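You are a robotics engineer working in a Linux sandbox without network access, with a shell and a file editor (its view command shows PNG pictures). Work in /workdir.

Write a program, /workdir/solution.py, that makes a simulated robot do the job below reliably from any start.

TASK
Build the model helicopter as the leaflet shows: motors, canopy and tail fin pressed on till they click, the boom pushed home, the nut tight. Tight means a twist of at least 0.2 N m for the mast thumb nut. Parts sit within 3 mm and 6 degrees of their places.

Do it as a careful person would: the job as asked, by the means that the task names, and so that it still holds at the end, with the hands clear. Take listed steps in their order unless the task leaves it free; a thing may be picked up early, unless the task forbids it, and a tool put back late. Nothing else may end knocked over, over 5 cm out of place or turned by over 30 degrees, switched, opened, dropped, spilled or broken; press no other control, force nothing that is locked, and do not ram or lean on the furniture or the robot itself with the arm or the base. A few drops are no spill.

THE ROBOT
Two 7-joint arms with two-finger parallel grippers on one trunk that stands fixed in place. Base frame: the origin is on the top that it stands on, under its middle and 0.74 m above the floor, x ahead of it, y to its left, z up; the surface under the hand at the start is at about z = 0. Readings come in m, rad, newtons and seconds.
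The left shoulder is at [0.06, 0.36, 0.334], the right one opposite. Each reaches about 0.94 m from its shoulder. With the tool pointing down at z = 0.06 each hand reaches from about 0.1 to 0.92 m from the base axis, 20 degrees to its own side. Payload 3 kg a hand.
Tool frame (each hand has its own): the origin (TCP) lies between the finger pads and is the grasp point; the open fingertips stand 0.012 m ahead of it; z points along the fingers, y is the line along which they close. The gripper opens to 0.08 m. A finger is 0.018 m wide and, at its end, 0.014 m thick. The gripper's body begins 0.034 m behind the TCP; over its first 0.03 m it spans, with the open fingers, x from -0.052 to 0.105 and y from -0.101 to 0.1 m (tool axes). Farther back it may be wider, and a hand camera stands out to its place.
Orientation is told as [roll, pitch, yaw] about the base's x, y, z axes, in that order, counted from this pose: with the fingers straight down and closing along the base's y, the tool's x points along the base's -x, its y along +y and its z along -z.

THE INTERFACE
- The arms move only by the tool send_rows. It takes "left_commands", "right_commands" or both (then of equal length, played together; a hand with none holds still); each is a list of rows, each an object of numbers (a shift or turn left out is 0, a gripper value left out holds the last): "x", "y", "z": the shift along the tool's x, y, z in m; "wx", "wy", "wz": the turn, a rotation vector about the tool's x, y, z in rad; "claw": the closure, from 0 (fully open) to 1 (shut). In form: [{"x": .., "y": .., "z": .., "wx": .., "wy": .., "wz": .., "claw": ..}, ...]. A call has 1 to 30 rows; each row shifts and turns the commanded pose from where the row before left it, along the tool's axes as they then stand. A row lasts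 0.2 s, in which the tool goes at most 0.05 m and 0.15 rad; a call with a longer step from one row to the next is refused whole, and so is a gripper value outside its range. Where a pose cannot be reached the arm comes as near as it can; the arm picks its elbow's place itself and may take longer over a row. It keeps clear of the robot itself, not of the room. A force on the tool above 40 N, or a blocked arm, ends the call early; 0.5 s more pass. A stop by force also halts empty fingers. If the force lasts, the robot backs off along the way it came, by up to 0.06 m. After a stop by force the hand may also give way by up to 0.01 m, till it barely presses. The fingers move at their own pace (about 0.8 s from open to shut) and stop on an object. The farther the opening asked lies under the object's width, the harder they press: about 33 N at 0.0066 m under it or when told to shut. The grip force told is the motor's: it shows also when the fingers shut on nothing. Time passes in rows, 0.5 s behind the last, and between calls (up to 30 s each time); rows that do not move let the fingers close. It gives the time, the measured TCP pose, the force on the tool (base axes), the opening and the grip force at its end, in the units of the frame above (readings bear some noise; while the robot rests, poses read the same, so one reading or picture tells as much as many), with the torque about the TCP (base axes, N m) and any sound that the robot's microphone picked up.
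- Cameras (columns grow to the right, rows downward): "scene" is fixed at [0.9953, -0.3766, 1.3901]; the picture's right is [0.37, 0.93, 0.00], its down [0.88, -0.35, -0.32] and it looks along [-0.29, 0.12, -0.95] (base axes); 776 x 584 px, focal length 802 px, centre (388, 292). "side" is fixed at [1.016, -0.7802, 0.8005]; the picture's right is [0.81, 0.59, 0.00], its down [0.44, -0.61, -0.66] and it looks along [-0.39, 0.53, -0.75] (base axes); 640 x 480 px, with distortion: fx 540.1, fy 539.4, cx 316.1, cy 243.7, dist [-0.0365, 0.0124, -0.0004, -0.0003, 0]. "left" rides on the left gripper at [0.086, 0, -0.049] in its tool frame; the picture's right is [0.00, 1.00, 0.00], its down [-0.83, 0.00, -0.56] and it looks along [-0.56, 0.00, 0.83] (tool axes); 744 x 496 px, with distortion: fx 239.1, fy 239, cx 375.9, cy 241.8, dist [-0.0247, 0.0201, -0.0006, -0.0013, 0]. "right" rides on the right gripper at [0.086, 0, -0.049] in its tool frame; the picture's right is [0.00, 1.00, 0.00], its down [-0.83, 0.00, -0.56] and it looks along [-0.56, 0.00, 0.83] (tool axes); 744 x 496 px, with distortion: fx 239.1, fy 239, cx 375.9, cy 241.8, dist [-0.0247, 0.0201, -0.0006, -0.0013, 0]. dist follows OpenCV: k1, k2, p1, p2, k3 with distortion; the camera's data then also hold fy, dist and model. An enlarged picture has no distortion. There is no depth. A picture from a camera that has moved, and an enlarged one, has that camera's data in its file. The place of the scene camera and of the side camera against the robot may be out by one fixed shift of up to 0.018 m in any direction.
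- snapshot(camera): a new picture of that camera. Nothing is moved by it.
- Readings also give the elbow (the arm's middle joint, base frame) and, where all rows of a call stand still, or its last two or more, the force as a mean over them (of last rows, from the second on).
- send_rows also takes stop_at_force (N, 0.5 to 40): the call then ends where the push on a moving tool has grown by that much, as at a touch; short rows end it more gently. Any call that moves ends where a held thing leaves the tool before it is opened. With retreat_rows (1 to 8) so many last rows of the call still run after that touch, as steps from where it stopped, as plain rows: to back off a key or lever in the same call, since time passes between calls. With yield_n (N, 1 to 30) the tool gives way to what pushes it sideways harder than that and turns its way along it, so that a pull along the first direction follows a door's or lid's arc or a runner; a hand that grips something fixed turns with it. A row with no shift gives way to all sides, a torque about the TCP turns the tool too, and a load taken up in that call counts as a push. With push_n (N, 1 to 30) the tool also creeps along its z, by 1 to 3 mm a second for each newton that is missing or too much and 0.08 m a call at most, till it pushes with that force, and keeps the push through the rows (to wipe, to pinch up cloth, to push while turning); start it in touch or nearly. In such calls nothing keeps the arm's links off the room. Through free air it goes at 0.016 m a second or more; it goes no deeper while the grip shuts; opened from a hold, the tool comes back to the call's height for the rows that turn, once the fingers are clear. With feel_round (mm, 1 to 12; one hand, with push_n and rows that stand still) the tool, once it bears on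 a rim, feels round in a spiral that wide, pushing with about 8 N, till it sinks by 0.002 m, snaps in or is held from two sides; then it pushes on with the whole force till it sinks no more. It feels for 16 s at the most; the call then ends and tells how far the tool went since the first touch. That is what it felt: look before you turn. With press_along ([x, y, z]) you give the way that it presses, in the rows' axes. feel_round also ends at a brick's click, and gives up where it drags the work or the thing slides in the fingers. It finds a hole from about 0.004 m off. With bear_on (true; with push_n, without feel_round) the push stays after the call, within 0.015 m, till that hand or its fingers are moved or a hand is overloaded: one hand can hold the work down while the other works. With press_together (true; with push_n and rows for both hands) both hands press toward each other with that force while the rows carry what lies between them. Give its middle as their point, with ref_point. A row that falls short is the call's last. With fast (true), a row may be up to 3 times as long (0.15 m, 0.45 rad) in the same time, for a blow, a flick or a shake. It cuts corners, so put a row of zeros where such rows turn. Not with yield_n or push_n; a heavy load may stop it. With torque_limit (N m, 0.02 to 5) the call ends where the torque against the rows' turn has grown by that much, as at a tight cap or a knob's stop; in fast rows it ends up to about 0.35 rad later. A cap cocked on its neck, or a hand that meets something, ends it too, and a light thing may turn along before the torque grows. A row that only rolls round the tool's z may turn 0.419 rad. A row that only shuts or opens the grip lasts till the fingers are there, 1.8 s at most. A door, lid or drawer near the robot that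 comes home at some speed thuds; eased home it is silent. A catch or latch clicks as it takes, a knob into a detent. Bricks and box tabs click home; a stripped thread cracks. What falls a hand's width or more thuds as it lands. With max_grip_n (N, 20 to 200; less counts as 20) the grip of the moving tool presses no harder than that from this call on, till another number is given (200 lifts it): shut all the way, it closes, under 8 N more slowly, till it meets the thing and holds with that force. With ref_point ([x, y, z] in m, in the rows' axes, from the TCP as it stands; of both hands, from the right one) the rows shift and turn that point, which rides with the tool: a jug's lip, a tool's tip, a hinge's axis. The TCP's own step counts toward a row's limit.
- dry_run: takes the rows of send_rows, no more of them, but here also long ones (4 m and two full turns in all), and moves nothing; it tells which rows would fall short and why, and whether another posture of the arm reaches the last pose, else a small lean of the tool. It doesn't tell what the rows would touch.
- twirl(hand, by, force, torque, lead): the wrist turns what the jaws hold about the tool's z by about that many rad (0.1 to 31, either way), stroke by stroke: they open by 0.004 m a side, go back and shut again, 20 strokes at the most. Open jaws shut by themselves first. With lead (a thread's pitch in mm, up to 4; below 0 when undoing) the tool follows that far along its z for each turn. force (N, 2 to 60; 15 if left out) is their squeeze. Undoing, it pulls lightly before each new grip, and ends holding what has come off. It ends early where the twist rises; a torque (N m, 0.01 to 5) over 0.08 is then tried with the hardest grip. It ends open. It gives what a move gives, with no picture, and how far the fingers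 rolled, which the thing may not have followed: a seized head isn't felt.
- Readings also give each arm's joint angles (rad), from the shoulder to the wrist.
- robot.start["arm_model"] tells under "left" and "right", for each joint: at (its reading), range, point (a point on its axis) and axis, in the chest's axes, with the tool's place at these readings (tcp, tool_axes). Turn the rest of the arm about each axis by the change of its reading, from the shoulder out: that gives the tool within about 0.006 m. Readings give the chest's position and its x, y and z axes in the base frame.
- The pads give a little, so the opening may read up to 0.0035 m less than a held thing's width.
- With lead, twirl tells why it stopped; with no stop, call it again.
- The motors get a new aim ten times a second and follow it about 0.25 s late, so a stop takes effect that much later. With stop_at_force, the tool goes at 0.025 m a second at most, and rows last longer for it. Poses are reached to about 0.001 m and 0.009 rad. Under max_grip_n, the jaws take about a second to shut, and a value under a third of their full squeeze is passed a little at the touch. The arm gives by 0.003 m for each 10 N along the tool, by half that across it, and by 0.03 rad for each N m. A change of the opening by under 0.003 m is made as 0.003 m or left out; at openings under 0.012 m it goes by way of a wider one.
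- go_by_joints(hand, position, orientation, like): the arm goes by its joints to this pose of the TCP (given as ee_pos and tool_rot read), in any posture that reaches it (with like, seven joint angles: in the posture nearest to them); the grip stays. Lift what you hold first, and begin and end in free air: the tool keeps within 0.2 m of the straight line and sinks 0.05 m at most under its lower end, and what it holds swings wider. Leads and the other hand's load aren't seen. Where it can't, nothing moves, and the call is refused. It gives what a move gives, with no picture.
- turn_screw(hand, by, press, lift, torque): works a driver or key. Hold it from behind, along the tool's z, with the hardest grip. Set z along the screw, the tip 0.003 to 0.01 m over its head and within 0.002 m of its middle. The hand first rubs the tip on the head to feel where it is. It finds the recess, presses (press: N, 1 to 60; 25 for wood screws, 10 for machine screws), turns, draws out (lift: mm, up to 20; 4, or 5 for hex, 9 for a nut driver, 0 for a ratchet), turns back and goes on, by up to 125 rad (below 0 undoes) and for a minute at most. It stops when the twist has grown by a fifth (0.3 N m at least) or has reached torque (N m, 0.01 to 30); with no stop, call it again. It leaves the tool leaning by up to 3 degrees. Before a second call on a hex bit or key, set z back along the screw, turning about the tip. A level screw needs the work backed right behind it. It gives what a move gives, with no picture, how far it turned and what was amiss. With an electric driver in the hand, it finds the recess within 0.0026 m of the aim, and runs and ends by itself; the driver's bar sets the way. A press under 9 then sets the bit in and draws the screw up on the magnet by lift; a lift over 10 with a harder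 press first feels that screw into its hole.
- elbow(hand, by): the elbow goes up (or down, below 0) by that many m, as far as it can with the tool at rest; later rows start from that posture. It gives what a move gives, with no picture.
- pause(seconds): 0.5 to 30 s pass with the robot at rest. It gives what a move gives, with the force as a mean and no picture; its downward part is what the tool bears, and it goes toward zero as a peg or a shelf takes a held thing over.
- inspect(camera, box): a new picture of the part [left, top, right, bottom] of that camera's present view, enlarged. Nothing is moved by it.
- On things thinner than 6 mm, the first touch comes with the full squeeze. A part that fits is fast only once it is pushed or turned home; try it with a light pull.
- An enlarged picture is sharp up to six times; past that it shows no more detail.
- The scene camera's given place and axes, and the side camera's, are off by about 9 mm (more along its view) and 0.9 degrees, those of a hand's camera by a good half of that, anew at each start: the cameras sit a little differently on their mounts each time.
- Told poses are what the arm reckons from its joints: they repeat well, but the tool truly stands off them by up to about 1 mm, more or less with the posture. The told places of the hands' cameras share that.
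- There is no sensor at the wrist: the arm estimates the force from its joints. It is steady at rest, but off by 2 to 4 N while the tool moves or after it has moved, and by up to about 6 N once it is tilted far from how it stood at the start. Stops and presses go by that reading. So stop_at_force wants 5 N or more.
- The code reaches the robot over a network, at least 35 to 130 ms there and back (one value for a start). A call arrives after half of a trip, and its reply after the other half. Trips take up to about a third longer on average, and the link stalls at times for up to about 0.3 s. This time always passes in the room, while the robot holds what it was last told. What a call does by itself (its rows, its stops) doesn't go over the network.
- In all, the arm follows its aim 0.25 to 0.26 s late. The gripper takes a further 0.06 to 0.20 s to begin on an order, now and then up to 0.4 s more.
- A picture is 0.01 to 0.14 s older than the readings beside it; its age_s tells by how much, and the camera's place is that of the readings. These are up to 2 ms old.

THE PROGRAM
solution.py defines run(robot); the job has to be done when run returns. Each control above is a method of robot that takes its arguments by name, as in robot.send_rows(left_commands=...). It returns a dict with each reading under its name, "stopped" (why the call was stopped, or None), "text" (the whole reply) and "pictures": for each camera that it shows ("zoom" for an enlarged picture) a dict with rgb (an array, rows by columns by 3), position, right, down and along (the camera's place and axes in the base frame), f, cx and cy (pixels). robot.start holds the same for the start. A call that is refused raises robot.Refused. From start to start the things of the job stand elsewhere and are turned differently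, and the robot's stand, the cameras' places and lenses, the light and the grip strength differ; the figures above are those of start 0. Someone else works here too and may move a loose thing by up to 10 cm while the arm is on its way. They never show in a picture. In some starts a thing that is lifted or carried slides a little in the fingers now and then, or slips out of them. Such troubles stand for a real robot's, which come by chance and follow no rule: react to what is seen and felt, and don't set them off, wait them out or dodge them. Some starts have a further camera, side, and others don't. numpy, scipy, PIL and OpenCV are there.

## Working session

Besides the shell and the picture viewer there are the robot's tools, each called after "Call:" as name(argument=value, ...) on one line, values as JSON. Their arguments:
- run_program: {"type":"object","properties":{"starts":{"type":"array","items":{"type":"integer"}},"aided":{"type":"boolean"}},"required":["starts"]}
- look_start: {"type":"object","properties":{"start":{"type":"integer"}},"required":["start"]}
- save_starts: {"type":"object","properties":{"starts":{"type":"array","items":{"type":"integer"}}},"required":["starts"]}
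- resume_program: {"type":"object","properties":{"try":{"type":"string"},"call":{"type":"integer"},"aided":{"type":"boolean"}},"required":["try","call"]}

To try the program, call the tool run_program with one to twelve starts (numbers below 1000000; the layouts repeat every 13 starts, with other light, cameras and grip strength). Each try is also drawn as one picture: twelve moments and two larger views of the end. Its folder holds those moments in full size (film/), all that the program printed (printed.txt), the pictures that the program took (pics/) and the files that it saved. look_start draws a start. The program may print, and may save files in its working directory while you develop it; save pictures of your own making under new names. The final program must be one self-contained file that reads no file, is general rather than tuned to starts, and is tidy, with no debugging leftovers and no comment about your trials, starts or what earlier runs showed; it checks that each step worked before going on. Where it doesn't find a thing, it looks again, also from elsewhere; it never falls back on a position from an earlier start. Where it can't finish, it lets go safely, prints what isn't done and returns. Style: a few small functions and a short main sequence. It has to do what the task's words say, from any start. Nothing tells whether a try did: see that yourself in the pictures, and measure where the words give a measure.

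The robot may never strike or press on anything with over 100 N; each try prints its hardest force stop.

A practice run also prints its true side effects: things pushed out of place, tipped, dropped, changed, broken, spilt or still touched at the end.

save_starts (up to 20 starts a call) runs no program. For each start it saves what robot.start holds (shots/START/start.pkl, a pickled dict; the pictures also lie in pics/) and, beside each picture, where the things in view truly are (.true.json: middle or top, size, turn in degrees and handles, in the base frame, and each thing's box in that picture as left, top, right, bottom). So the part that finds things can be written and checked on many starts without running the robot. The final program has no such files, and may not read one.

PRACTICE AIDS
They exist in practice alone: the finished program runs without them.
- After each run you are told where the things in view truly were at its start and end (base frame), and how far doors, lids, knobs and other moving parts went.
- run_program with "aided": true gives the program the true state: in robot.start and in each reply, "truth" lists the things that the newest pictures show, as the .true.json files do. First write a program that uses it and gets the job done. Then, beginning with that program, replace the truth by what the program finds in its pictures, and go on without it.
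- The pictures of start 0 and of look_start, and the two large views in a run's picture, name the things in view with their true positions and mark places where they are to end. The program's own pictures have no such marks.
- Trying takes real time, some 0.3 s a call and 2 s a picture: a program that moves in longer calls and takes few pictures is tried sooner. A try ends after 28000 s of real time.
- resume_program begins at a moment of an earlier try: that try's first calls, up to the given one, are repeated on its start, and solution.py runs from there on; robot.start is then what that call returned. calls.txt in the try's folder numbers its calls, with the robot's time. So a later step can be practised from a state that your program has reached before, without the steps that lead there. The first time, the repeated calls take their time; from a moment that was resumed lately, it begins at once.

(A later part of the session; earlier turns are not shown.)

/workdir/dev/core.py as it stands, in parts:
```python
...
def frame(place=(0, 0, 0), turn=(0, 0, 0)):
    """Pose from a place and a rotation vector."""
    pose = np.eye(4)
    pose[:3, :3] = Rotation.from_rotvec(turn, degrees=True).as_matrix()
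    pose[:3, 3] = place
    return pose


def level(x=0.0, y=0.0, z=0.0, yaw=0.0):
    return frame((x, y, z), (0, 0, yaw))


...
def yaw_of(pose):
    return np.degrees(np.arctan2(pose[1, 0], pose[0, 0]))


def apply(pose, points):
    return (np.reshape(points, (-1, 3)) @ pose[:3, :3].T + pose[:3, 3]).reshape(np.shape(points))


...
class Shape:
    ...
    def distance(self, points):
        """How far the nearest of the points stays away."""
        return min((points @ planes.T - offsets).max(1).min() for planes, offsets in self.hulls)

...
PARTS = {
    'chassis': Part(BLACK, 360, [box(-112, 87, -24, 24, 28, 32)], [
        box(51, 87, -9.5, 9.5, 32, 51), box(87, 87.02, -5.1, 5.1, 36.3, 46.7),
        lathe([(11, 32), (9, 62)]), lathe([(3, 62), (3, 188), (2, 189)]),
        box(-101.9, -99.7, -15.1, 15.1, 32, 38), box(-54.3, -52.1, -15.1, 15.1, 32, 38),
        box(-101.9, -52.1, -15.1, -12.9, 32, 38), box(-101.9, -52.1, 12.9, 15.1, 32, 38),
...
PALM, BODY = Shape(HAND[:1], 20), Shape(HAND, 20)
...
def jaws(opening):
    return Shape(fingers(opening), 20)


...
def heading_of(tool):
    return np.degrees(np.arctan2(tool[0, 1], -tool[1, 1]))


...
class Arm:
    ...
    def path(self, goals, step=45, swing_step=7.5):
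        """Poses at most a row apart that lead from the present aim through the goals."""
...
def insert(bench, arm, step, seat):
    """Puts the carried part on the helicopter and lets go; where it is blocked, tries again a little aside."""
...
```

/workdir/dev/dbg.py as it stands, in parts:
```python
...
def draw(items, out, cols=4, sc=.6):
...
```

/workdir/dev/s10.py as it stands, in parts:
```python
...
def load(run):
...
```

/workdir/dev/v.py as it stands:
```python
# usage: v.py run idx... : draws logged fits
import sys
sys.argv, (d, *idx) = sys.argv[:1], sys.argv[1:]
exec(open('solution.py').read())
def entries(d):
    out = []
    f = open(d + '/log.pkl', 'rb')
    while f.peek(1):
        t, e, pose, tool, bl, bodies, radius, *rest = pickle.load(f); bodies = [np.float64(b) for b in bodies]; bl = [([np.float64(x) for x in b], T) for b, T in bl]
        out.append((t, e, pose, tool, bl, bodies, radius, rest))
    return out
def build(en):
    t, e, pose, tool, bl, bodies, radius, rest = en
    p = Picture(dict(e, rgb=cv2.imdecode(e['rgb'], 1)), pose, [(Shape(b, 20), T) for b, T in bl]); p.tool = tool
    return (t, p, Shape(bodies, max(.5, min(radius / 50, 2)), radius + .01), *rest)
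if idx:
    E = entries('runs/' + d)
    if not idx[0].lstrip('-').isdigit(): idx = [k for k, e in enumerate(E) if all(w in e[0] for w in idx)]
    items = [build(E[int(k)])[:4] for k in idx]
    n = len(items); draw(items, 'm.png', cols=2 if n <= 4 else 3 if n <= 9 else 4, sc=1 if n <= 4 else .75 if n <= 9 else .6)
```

```bash
cd /workdir; ls runs/029_start500/film; python3 - <<'EOF'
import sys,pickle,numpy as np
sys.path.insert(0,'/workdir/dev'); from core import *
J=pickle.load(open('/workdir/runs/029_start500/joints.pkl','rb'))
for n,side,p,r,q,el,le in J:
    T=frame(1000*np.array(p)); T[:3,:3]=Rotation.from_euler('xyz',r).as_matrix()*(-1,1,-1)
    if side=='left' and (268<=n<=316 or 370<=n<=392): print(n,T[:3,3].round(),'head %.0f lean %.0f roll %.0f'%(heading_of(T),np.degrees(np.arccos(-T[2,2])),np.degrees(np.arcsin(T[2,1]))),np.round(np.array(el)*1000))
EOF
```

```text
00_0s.png
01_67s.png
02_95s.png
03_136s.png
04_191s.png
05_267s.png
06_337s.png
07_474s.png
08_668s.png
09_880s.png
10_978s.png
11_1087s.png
270 [588.  92.  69.] head 144 lean 28 roll 0 [291. 288. 554.]
271 [587.  91.  69.] head 144 lean 28 roll 0 [290. 287. 554.]
273 [586.  91.  64.] head 144 lean 28 roll 0 [290. 277. 550.]
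274 [586.  90.  27.] head 144 lean 28 roll -0 [304. 254. 523.]
275 [586.  91.  24.] head 144 lean 28 roll -0 [306. 253. 521.]
276 [586.  92.  24.] head 144 lean 28 roll 0 [306. 256. 522.]
277 [586.  92.  25.] head 143 lean 28 roll 0 [305. 254. 522.]
278 [586.  91.  24.] head 144 lean 28 roll 0 [304. 252. 522.]
279 [586.  91.  25.] head 144 lean 28 roll 0 [304. 252. 522.]
280 [586.  91.  55.] head 144 lean 28 roll 0 [294. 272. 544.]
281 [524.  13.  94.] head -121 lean 63 roll -0 [341. 396. 496.]
300 [511.  -9.  83.] head -121 lean 63 roll -0 [346. 386. 489.]
302 [512.  -8.  73.] head -121 lean 61 roll 1 [349. 380. 485.]
303 [512.  -8.  66.] head -122 lean 62 roll 1 [351. 379. 480.]
304 [512.  -8.  66.] head -122 lean 62 roll 1 [351. 379. 481.]
305 [511.  -8.  96.] head -122 lean 61 roll 1 [340. 381. 501.]
311 [512.  -7. 300.] head -122 lean 61 roll 1 [244. 379. 603.]
312 [432. 376. 339.] head 179 lean 1 roll -0 [-20. 252. 631.]
313 [431. 377. 340.] head -180 lean 0 roll 0 [-25. 249. 629.]
376 [504. -15. 113.] head 92 lean 1 roll 0 [326. 372. 523.]
377 [504. -15. 113.] head 92 lean 1 roll 0 [326. 372. 523.]
379 [505. -15. 109.] head 89 lean 1 roll 0 [329. 372. 519.]
380 [504. -16.  71.] head 89 lean 1 roll 0 [342. 366. 498.]
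381 [505. -16.  70.] head 89 lean 1 roll 0 [343. 366. 498.]
382 [505. -16.  70.] head 89 lean 1 roll -0 [343. 366. 497.]
383 [504. -15. 100.] head 89 lean 1 roll -0 [332. 371. 514.]
384 [596.  57.  72.] head -174 lean 24 roll 24 [335. 292. 497.]
385 [596.  56.  30.] head -174 lean 24 roll 24 [347. 286. 471.]
386 [598.  58.  36.] head -174 lean 24 roll 24 [346. 289. 475.]
387 [596.  57.  89.] head -174 lean 24 roll 24 [330. 292. 506.]
388 [596.  57.  89.] head -174 lean 24 roll 24 [330. 292. 505.]
389 [596.  57. 300.] head -174 lean 24 roll 24 [267. 302. 580.]
390 [596.  57. 330.] head -174 lean 24 roll 24 [264. 302. 583.]
391 [560. 159. 331.] head -180 lean 15 roll -0 [185. 354. 636.]
392 [560. 159. 331.] head -180 lean 15 roll 0 [186. 354. 635.]
```

View /workdir/runs/029_start500/film.png

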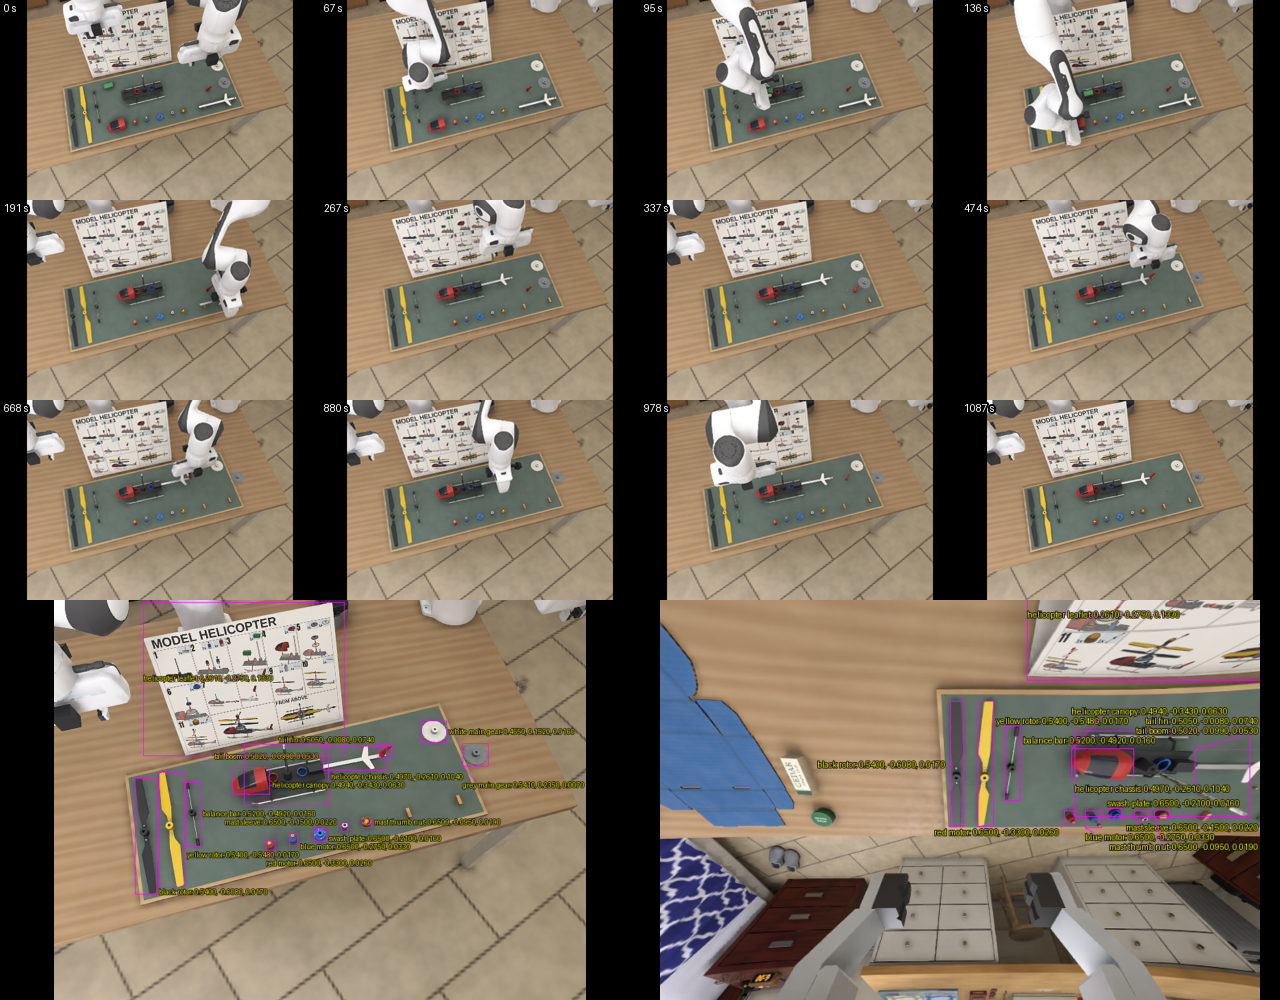

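```bash
cd /workdir; python3 - <<'EOF'
import sys; sys.argv=['x','029_start500']
exec(open('dev/v.py').read())
E=entries('runs/029_start500'); items=[]
gear=level(558,152.4,9)
for k in (28,30,31,33,35,36):
    t,p,s,pose=build(E[k])[:4]; items.append((t,p,PARTS['grey gear'],gear))
draw(items,'m.png',cols=3,sc=.7)
# clearance along the path of call 281 and 270
J={j[0]:j for j in pickle.load(open('runs/029_start500/joints.pkl','rb'))}
def T_(n):
    _,_,p,r,*_=J[n]; T=frame(1000*np.array(p)); T[:3,:3]=Rotation.from_euler('xyz',r).as_matrix()*(-1,1,-1); return T
pts=apply(gear,PARTS['grey gear'].points)
for n in (270,273,275,279,280,281,303): print(n,'%.1f %.1f'%(BODY.distance(apply(inv(T_(n)),pts)),jaws(80).distance(apply(inv(T_(n)),pts))))
EOF
grep -h "is not where it was" runs/02[678]*/log.txt; for r in runs/02[678]*; do grep -A16 "is not where it was" $r/log.txt | grep -q . && echo $r; done; ls runs/029_start500
```

```text
270 43.6 47.3
273 39.1 42.1
275 18.9 20.1
279 19.9 20.8
280 32.6 36.0
281 65.5 104.7
303 36.1 91.2
 483  637s TROUBLE the fin is not where it was
 504  662s TROUBLE the fin is not where it was
 162  217s TROUBLE the canopy is not where it was
 112  148s TROUBLE the battery is not where it was
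 287  386s TROUBLE the grey gear is not where it was
 208  264s TROUBLE the white gear is not where it was
  29   52s TROUBLE the red motor is not where it was
 172  219s TROUBLE the canopy is not where it was
 164  212s TROUBLE the canopy is not where it was
runs/026_start105
runs/026_start14
runs/026_start18
runs/026_start21
runs/027_start201
runs/027_start202
runs/028_start301
runs/028_start305
calls.txt
film
film.png
joints.pkl
log.pkl
log.txt
pics
printed.txt
seek_265.pkl
seek_415.pkl
seek_592.pkl
seek_748.pkl
solution.py
state_131.pkl
state_26.pkl
state_265.pkl
state_415.pkl
state_592.pkl
state_748.pkl
state_86.pkl
```

View /workdir/m.png

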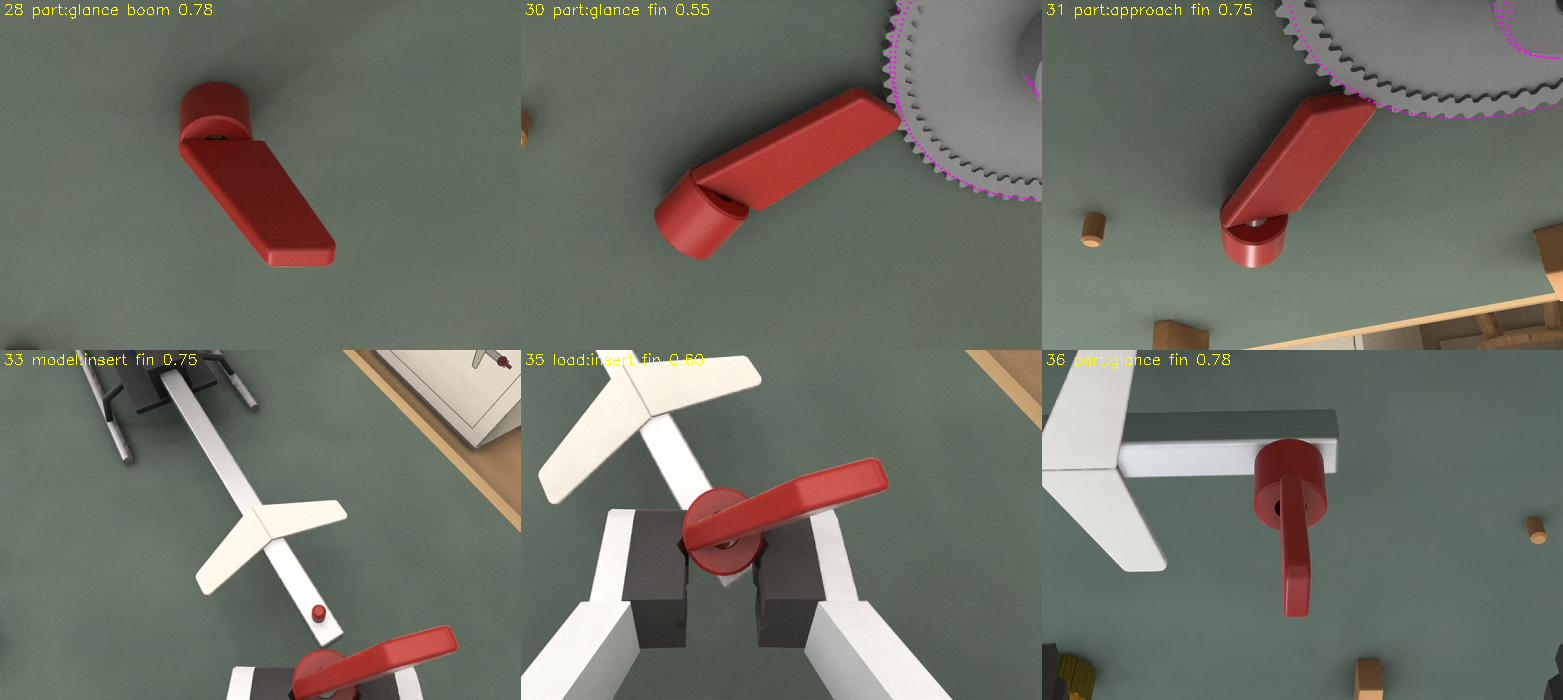

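```bash
cd /workdir; python3 - <<'EOF'
import sys,pickle,glob,re,numpy as np
sys.path.insert(0,'/workdir/dev'); from core import *
np.set_printoptions(suppress=True,precision=0)
for run in sorted(glob.glob('/workdir/runs/02[2-9]_*')):
    try: L=open(run+'/log.txt').read()
    except: continue
    for m in re.finditer(r'^ *(\d+) +\d+s TROUBLE the (.*) is not where it was',L,re.M):
        n,name=int(m[1]),m[2]
        st=sorted((pickle.load(open(f,'rb')) for f in glob.glob(run+'/state_*.pkl')),key=lambda s:s[0])
        a=[s for c,s in st if c<=n]; b=[s for c,s in st if c>n]
        if not(a and b) or name not in a[-1]['loose'] or name not in b[0]['loose']: continue
        A,B=a[-1]['loose'][name],b[0]['loose'][name]; bd=a[-1]['board']
        print(run[14:],name,'board xy',apply(inv(bd),A[:3,3])[:2],'->',apply(inv(bd),B[:3,3])[:2],'d %.0f'%norm((A-B)[:2,3]),'yaw %.0f'%(yaw_of(inv(A)@B)))
EOF
```

```text
024_start4 swash plate board xy [110.  10.] -> [ 75. -74.] d 91 yaw 89
025_start0 swash plate board xy [112.  10.] -> [-60. 182.] d 243 yaw 89
025_start100 battery board xy [-111. -196.] -> [ -28. -188.] d 83 yaw -1
025_start4 battery board xy [-110. -195.] -> [-139. -123.] d 78 yaw 0
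026_start105 fin board xy [ 59. 308.] -> [ 42. 284.] d 29 yaw -121
026_start105 fin board xy [ 42. 284.] -> [ 38. 281.] d 5 yaw 18
026_start14 canopy board xy [ 100. -157.] -> [ 80. -70.] d 89 yaw 1
026_start18 battery board xy [-111. -194.] -> [ -41. -236.] d 81 yaw -2
026_start21 grey gear board xy [ 18. 372.] -> [-47. 330.] d 78 yaw 0
027_start201 white gear board xy [-84. 372.] -> [-101.  321.] d 54 yaw 0
027_start202 red motor board xy [ 111. -109.] -> [ 48. -40.] d 94 yaw 0
028_start301 canopy board xy [ 101. -156.] -> [ 111. -208.] d 53 yaw -1
028_start305 canopy board xy [ 101. -157.] -> [124. -64.] d 95 yaw -2
029_start501 fin board xy [-13. 222.] -> [-17. 183.] d 40 yaw 91
029_start502 fin board xy [ 70. 306.] -> [ 74. 299.] d 8 yaw -157
```

```bash
cd /workdir; ls; ls src dev old runs; wc -l src/*.py; cat dev/mk.sh; cat dev/ed.py
```

```text
dev
m.png
m0.png
m1.png
old
pics
runs
shots
solution.py
src
start0
dev:
c1.py
c2.py
c3.py
c4.py
c5.py
c6.py
c7.py
c8.py
c9.py
core.py
d1.py
d2.py
d3.py
dbg.py
e1.py
e2.py
e3.py
e4.py
e5.py
ed.py
geo.py
l.sh
lib.py
mk.sh
mont.py
p_ch.pkl
p_ch2.pkl
p_f.pkl
r0.py
s1.py
s10.py
s11.py
s2.py
s3.py
s4.py
s5.py
s6.py
s7.py
s8.py
s9.py
show.py
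t1.py
t2.py
t3.py
t4.py
t5.py
v.py
w1.py
x0.py
x1.py
x10.py
x11.py
x12.py
x2.py
x3.py
x4.py
x5.py
x6.py
x7.py
x8.py
x9.py
y1.py
y2.py
y3.py
y4.py
z1.py

old:
core2.py
src2
src3
src_024
src_025
src_026
src_028

runs:
002_start3
003_start3
004_start3
005_start3
006_start3
007_start3
008_start3
009_start3
010_start3
011_start3
012_start3
013_start3
014_start3
015_start3
016_start3
017_start3
018_start3
019_start3
020_start0
020_start1
020_start10
020_start11
020_start2
020_start3
020_start4
020_start5
020_start6
020_start7
020_start8
020_start9
021_start0
021_start3
022_start0
022_start1
022_start3
022_start8
023_start3
024_start0
024_start1
024_start2
024_start3
024_start4
024_start8
025_start0
025_start100
025_start101
025_start102
025_start4
025_start8
026_start103
026_start104
026_start105
026_start14
026_start15
026_start16
026_start18
026_start21
027_start200
027_start201
027_start202
027_start203
027_start204
027_start205
027_start206
027_start207
027_start208
027_start209
028_start300
028_start301
028_start302
028_start303
028_start304
028_start305
028_start306
028_start307
028_start308
028_start309
029_start500
029_start501
029_start502
029_start503
029_start504
029_start505

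src:
a_geo.py
b_models.py
c_see.py
d_arm.py
e_plan.py
f_work.py
  130 src/a_geo.py
  173 src/b_models.py
  237 src/c_see.py
  236 src/d_arm.py
  223 src/e_plan.py
  337 src/f_work.py
 1336 total
#!/bin/bash
# usage: mk.sh experiment.py
cd /workdir; cat src/a_geo.py src/b_models.py src/c_see.py src/d_arm.py src/e_plan.py src/f_work.py > dev/core.py; cat dev/core.py dev/dbg.py "$@" > solution.py; python3 -c "import ast;ast.parse(open('/workdir/solution.py').read())"
def sub(path, old, new):
    s = open(path).read(); assert s.count(old) == 1, (path, old[:70], s.count(old)); open(path, 'w').write(s.replace(old, new))
def between(path, first, nxt, new):
    s = open(path).read(); assert s.count(first) == 1, (path, first, s.count(first)); a = s.index(first); b = s.index(nxt, a + 1) if nxt else len(s)
    open(path, 'w').write(s[:a] + new + s[b:])
A, B, C, D, E, F = ('/workdir/src/%s.py' % n for n in ('a_geo', 'b_models', 'c_see', 'd_arm', 'e_plan', 'f_work')); G = '/workdir/dev/dbg.py'
```

```bash
cd /workdir; cat src/a_geo.py src/b_models.py
```

```text
"""Builds the model helicopter. Lengths are in mm, angles in degrees, forces in N."""
import contextlib
import functools
import itertools
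import re
from typing import NamedTuple

import cv2
import numpy as np
from numpy.linalg import inv, norm
from scipy.ndimage import maximum_filter1d
from scipy.spatial import cKDTree
from scipy.spatial.transform import Rotation


class Trouble(Exception):
    """A step did not work."""


# ---------------------------------------------------------------- geometry

def frame(place=(0, 0, 0), turn=(0, 0, 0)):
    """Pose from a place and a rotation vector."""
    pose = np.eye(4)
    pose[:3, :3] = Rotation.from_rotvec(turn, degrees=True).as_matrix()
    pose[:3, 3] = place
    return pose


def level(x=0.0, y=0.0, z=0.0, yaw=0.0):
    return frame((x, y, z), (0, 0, yaw))


def turn_of(pose):
    return Rotation.from_matrix(pose[:3, :3]).as_rotvec(degrees=True)


def yaw_of(pose):
    return np.degrees(np.arctan2(pose[1, 0], pose[0, 0]))


def apply(pose, points):
    return (np.reshape(points, (-1, 3)) @ pose[:3, :3].T + pose[:3, 3]).reshape(np.shape(points))


def unit(vectors):
    return vectors / (norm(vectors, axis=-1, keepdims=True) + 1e-12)


def grid(spans, step):
    return np.array(list(itertools.product(*(np.arange(-(s // step), s // step + 1) * step for s in spans))), float)


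def batches(values):
    return np.array_split(values, len(values) // 500 + 1)


def lathe(profile, x=0, y=0, sides=32):
    """Upright body of revolution from (radius, height) pairs."""
    a = np.arange(sides) * 2 * np.pi / sides
    return np.array([np.c_[x + r * np.cos(a), y + r * np.sin(a), np.full(sides, z)] for r, z in profile])


def rod(profile, y=0, z=0):
    """Body of revolution along x from (radius, x) pairs."""
    return lathe(profile, y, z, 12)[..., [2, 0, 1]]


def disc(radius, z, x=0):
    return lathe([(radius, z), (radius, z + 0.02)], x)


def prism(outline, low, high, axis=2):
    return np.array([np.insert(np.array(outline, float), axis, end, axis=1) for end in (low, high)])


def box(x0, x1, y0, y1, z0, z1):
    return prism([(x0, y0), (x1, y0), (x1, y1), (x0, y1)], z0, z1)


class Shape:
    """A union of convex bodies, each a stack of outlines, with points on its edges within reach of its origin."""

    def __init__(self, bodies, step=1.0, reach=np.inf):
        self.bodies, self.hulls, edges = bodies, [], []
        for corner in bodies:
            ahead, sides = np.roll(corner, -1, 1), corner.shape[1]
            caps = np.repeat(unit(np.cross(corner, ahead).sum(1))[:, None], sides, 1)
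            walls = unit(np.cross(ahead[1:] - corner[:-1], corner[1:] - ahead[:-1]))
            normal = np.concatenate([caps[:1], walls, caps[-1:]])
            outward = np.concatenate([corner[:1], corner]) - corner.mean((0, 1))
            normal *= np.sign((outward * normal).sum(-1, keepdims=True))
            edges += [np.stack([corner, ahead, normal[:-1], normal[1:]], 2),
                      np.stack([corner[:-1], corner[1:], normal[1:-1], np.roll(normal[1:-1], 1, 1)], 2)]
            planes = normal.reshape(-1, 3)[sides - 1:1 - sides]
            self.hulls.append((planes, (corner.reshape(-1, 3) @ planes.T).max(0)))
        edges = np.concatenate([e.reshape(-1, 4, 3) for e in edges])
        counts = np.ceil((norm(edges[:, 1] - edges[:, 0], axis=1) - 0.1) / step).clip(0).astype(int)
        share = np.concatenate([(np.arange(n) + 0.5) / n for n in counts if n])[:, None]
        edges = np.repeat(edges, counts, 0)
        points = edges[:, 0] * (1 - share) + edges[:, 1] * share
        self.points, edges = (values[norm(points, axis=1) < reach] for values in (points, edges))
        self.tangents, self.faces = unit(edges[:, 1] - edges[:, 0]), edges[:, 2:]
        self.sharp = (self.faces[:, 0] * self.faces[:, 1]).sum(1) < 0.8
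        self.corners = np.concatenate([body.reshape(-1, 3) for body in bodies])
        self.radius = norm(self.points, axis=1).max()

    def lowest(self, pose):
        return apply(pose, self.corners)[:, 2].min()

    def distance(self, points):
        """How far the nearest of the points stays away."""
        return min((points @ planes.T - offsets).max(1).min() for planes, offsets in self.hulls)

    def hides(self, points, eye):
        hidden = np.zeros(len(points), bool)
        for planes, offsets in self.hulls:
            rate = (eye - points) @ planes.T
            cross = (offsets - 0.1 - points @ planes.T) / np.where(rate == 0, 1e-9, rate)
            hidden |= np.where(rate < 0, cross, 0).max(1) < np.where(rate >= 0, cross, 1).min(1).clip(max=1)
        return hidden

    def outline(self, pose, eye, others=()):
        """Points and tangents of the edges that show from the eye, with other (shape, pose) in the way."""
        facing = ((apply(inv(pose), eye) - self.points)[:, None] * self.faces).sum(2) > 0
        shown = np.flatnonzero((facing[:, 0] != facing[:, 1]) | (self.sharp & facing[:, 0]))
        for shape, at in [(self, pose), *others]:
            shown = shown[~shape.hides(apply(inv(at) @ pose, self.points[shown]), apply(inv(at), eye))]
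        return apply(pose, self.points[shown]), self.tangents[shown] @ pose[:3, :3].T


# ---------------------------------------------------------------- the hand and the kit

CAMERA = frame((86, 0, -49)) @ frame(turn=(0, -34.23, 0)) @ level(yaw=90)


def fingers(opening):
    def section(x, y0, y1, z):
        return [(-x, y0, z), (x, y0, z), (x, y1, z), (-x, y1, z)]
    pad = [(-8.7, -5.7), (8.7, -5.7), (8.7, 9.7), (5.95, 11.86), (-5.95, 11.86), (-8.7, 9.7)]
    root = [(11.64, -33), (11.64, -24), (12.64, -23), (16.5, -23), (17.54, -24), (17.54, -33)]
    bodies = [prism(pad, 0, 9.53, 1), prism(pad, 9.53, 14.44, 1), prism(root, -10.41, 10.41, 0),
              np.array([section(8.7, 8.19, 15.74, -5.7), section(10.41, 17.54, 25.34, -22.68)]),
              box(-10.41, 10.41, 17.54, 25.33, -33, -22.68)]
    return [(body + (0, opening / 2, 0)) * (1, side, 1) for body in bodies for side in (1, -1)]


HAND = [box(-20, 20, -101, 101, -60, -34), box(-32, 32, -103, 103, -100, -60), box(-53, -30, -16, 16, -81, -46),
        prism([(92.7, -50.5), (107.9, -71), (89.1, -83), (74.2, -63.9)], -12.5, 12.5, 1),
        prism([(78, -69.6), (82, -78), (30.7, -98), (27, -90)], -6, 6, 1),
        lathe([(46, -150), (46, -100)], sides=12), lathe([(90, -300), (135, -230), (135, -180), (70, -125)], sides=12)]


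# Colours against the mat's, as logarithms of brightness, red over green and blue over green.
BLACK, GREY, WHITE, GREEN = (-0.38, 0.11, 0.1), (0.29, 0.1, 0.1), (0.77, 0.12, 0.07), (0.14, -0.42, -0.31)
RED, BLUE, YELLOW, BRASS = (-0.3, 0.95, 0.02), (-0.05, -0.35, 0.6), (0.43, 0.27, -0.8), (-0.15, 0.36, -0.85)
SCARLET = (-0.18, 1.12, 0.05)


class Part(Shape):
    """A shape whose colour shows on its painted bodies, or on its flanks when it has fallen over.

    It looks the same again after a turn by period (0 if round); rests is how far above the mat it is laid out;
    each of the stances is a direction in it that can point up while it lies still.
    """

    def __init__(self, colour, period, painted, plain=(), rests=0, flanks=(), stances=(*np.eye(3), *-np.eye(3))):
        super().__init__([*painted, *plain])
        self.colour, self.period, self.painted, self.rests = np.array(colour), period, painted, rests
        self.stances = unit(np.array(stances))
        self.paint = np.concatenate([0.7 * body.reshape(-1, 3) + 0.3 * body.mean((0, 1)) for body in flanks or painted])


def hub(radius, height):
    return [lathe([(radius, 0), (radius, height - 0.5), (radius - 0.5, height)]), disc(3.3, height)]


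def gear(colour):
    return Part(colour, 0, [lathe([(31, 0), (31, 4)])], hub(9, 14))


def motor(colour, top):
    return Part(colour, 0, [lathe([(9, 13.7), (9, 27.2), (8.2, 28)])],
                [lathe([(9, 0), (9, 13.7)]), lathe([(4.2, top - 7), (4.2, top)])])


def rotor(colour, hand):
    pieces = ([(9, 4.6), (30, 5.4), (30, -7), (9, -4.6)],
              [(30, 5.4), (50, 15), (143, 9), (148, -4), (145, -7), (52, -9.4), (30, -7)])
    blades = [prism(np.array(piece) * (end, end * hand), 0.5, 3) for piece in pieces for end in (1, -1)]
    return Part(colour, 180, blades, hub(9, 16))


def canopy():
    a = np.radians(np.linspace(0, 180, 19))
    across, up = np.sign(np.cos(a)) * np.abs(np.cos(a)) ** 0.57, np.abs(np.sin(a)) ** 0.57
    sections = zip((0, 12, 24, 38, 52, 64, 74, 84), (24, 24.5, 24.5, 24, 23, 20.6, 15.7, 2.5),
                   (41.5, 42.6, 42, 39, 33, 28, 20, 4))
    shell = np.array([np.c_[np.full(19, -x), width * across, height * up] for x, width, height in sections])
    under = 0.97 * shell + 0.03 * shell.mean((0, 1))
    return Part(SCARLET, 360, [under[:3], under[5:]], [shell])


def battery():
    a = np.radians(np.arange(15, 180, 30))
    ball = apply(level(yaw=15), lathe(2.1 * np.c_[np.sin(a), -np.cos(a)], sides=12))
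    return Part(GREEN, 180, [ball + np.sign(ball) * (20, 10, 8) + (0, 0, 10)])


PARTS = {
    'chassis': Part(BLACK, 360, [box(-112, 87, -24, 24, 28, 32)], [
        box(51, 87, -9.5, 9.5, 32, 51), box(87, 87.02, -5.1, 5.1, 36.3, 46.7),
        lathe([(11, 32), (9, 62)]), lathe([(3, 62), (3, 188), (2, 189)]),
        box(-101.9, -99.7, -15.1, 15.1, 32, 38), box(-54.3, -52.1, -15.1, 15.1, 32, 38),
        box(-101.9, -52.1, -15.1, -12.9, 32, 38), box(-101.9, -52.1, 12.9, 15.1, 32, 38),
        *(lathe([(12.5, 32), (12.5, 44)], x) for x in (-36, 36)), *(disc(10.5, 44, x) for x in (-36, 36)),
        *(rod([(2.6, -80), (2.6, 90)], y, 2.6) for y in (-42, 42))]),
    'black rotor': rotor(BLACK, -1), 'yellow rotor': rotor(YELLOW, 1),
    'boom': Part(WHITE, 360, [box(0, 190, -4.9, 4.9, 0, 9.6), *(
        prism([(127, 0), (145, 0), (153, 32 * end), (143, 32 * end)], 9.6, 11.6) for end in (1, -1))],
        [lathe([(2.5, 9.6), (2.5, 17), (1.5, 18)], 180)], rests=12),
    'canopy': canopy(),
    'white gear': gear(WHITE), 'grey gear': gear(GREY),
    'balance bar': Part(BLACK, 180, [
        hub(8, 14)[0], *(rod([(4, 66 * end), (4, 82 * end), (2, 84 * end)], 0, 4) for end in (1, -1))],
        [disc(3.3, 14), rod([(1.2, -66), (1.2, 66)], 0, 4)]),
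    'battery': battery(),
    'swash plate': Part(BLUE, 90, [lathe([(15, 0), (15, 6)])], hub(9, 14) + [
        lathe([(1.5, 6), (1.5, 9)], x, y, 12) for x, y in ((12, 0), (0, 12), (-12, 0), (0, -12))]),
    'blue motor': motor(BLUE, 48), 'red motor': motor(RED, 35),
    'nut': Part(BRASS, 0, [lathe([(11, 0), (11, 12.5)])],
                [lathe([(9.8, 12.5), (9.2, 15.1), (7.5, 17.3), (4.9, 19), (1.7, 19.9)])]),
    'fin': Part(RED, 360, [lathe([(7, 0), (7, 11)]), prism([(-7, 11), (8.5, 11), (19, 42), (8, 42)], -1.8, 1.8, 1)],
                stances=[(0, 0, 1), (-1, 0, 0.3), (-0.29, 1, 0), (-0.29, -1, 0)]),
    'sleeve': Part(WHITE, 0, [disc(6, 26)], hub(6.5, 26), flanks=hub(6.5, 26)[:1]),
}
MAT, SPARE, DOWN = 9, 10, np.array((0, 0, -1))      # the mat's height; by how much open jaws exceed a part
BOARD = Shape([box(-165 + rim, 165 - rim, -420 + rim, 420 - rim, 0, 0.02) for rim in (0, 8)], 4)

ANY, SQUARE = tuple(range(0, 360, 15)), (0, 90, 180, 270)
LENGTHWISE = (0, 45, 135, 180, 225, 315)


class Step(NamedTuple):
    """How a part is held, and where it goes in the chassis frame (x toward the tail, z up the mast)."""
    name: str
    seat: np.ndarray
    depth: float                # from the first touch to the seat
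    hold: tuple                 # the grasp point, in the part's frame
    leans: tuple = (42,)
    headings: tuple = ANY       # of the hand against the part
    way: tuple = (0, 0, -1)     # in which the part goes on
    slack: float = 3.5          # how far short of its seat it may stop when it has gone on properly
    press: tuple = ()           # the tool's place, opening and force for pressing it home
    clicks: bool = False
    steady: 'Step' = None       # what the other hand holds meanwhile
    tip: tuple = (0, 0, 0)      # turns the axes of leans and headings against the part's

    def lying(self, pose, lower):
        """The step for a part that has fallen over: held that much lower, with heading 0 toward its top."""
        toward_top = level(yaw=np.degrees(np.arctan2(pose[1, 2], pose[0, 2])))
        return self._replace(hold=self.hold + lower * DOWN, tip=turn_of(inv(pose) @ toward_top))


def on_mast(name, height, hold, yaw=0, **more):
    return Step(name, level(z=height, yaw=yaw), 189 - height, (0, 0, hold), **more)


BOOM = level(55, 0, 36.7) @ frame(turn=(0, 0.7, 0))
NOSE, TAIL = Step('canopy', None, 0, (-24, 0, 22), (42,), (0,)), Step('fin', None, 0, (0, 0, 14.5), (0,), (0,))
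STEPS = [
    Step('red motor', level(-36, 0, 32), 12, (0, 0, 27.5), (20, 30), press=((0, 0, 46), 10.5, 33), clicks=True),
    Step('blue motor', level(36, 0, 32), 12, (0, 0, 27.5), (20, 30), press=((0, 0, 46), 10.5, 33), clicks=True),
    Step('battery', level(-77, 0, 32), 6, (0, 0, 21), (30, 45), (0, 180), slack=3, press=((3, 0, 37.5), 0, 14)),
    Step('canopy', level(-50.7, 0, 32), 20, (-26, 0, 22), (15, 30), (0, 180), slack=4.5,
         press=((-16, 0, 60), 0, 33), clicks=True),
    on_mast('white gear', 62, 19.7), on_mast('grey gear', 76, 19.7), on_mast('swash plate', 89.7, 15),
    Step('boom', BOOM, 32, (100, 0, 5), (0, 15), (0, 180), (-1, 0, 0), 20, ((204, 0, 11), 0, 32), steady=NOSE),
    Step('fin', BOOM @ level(180, 0, 9.6), 8, (0, 0, 14.5), (0, 15), (0, 180), slack=4.5,
         press=((0, 0, 25.5), 7.5, 33), clicks=True, steady=NOSE),
    on_mast('black rotor', 103.5, 19, headings=LENGTHWISE), on_mast('sleeve', 119.4, 22),
    on_mast('yellow rotor', 145.3, 19, headings=LENGTHWISE),
    on_mast('balance bar', 161.2, 20, 90, headings=LENGTHWISE),
    on_mast('nut', 177, 13.5, leans=(0,), slack=8.5, steady=TAIL),
]


def width_of(name, grip):
    """The part's width between the pads, with the tool at the given pose against it; infinite if they miss it."""
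    x, y, z = apply(inv(grip), PARTS[name].points).T
    between = y[(np.abs(x) < 8) & (z > -6) & (z < 11)]
    return np.ptp(between) if len(between) > 10 and abs(between.min() + between.max()) < 6 else np.inf


def has_fallen(pose):
    return pose[2, 2] < 0.7


def at_rest(part, pose):
    """The nearest pose in which the part stands or lies still on the mat."""
    upward, middle = max(part.stances @ pose[:3, :3].T, key=lambda way: way[2]), apply(pose, part.points.mean(0))
    pose = frame(middle, unit(np.cross(DOWN, upward)) * np.degrees(np.arccos(min(1, upward[2])))) @ frame(-middle) @ pose
    return level(z=MAT - part.lowest(pose)) @ pose
```

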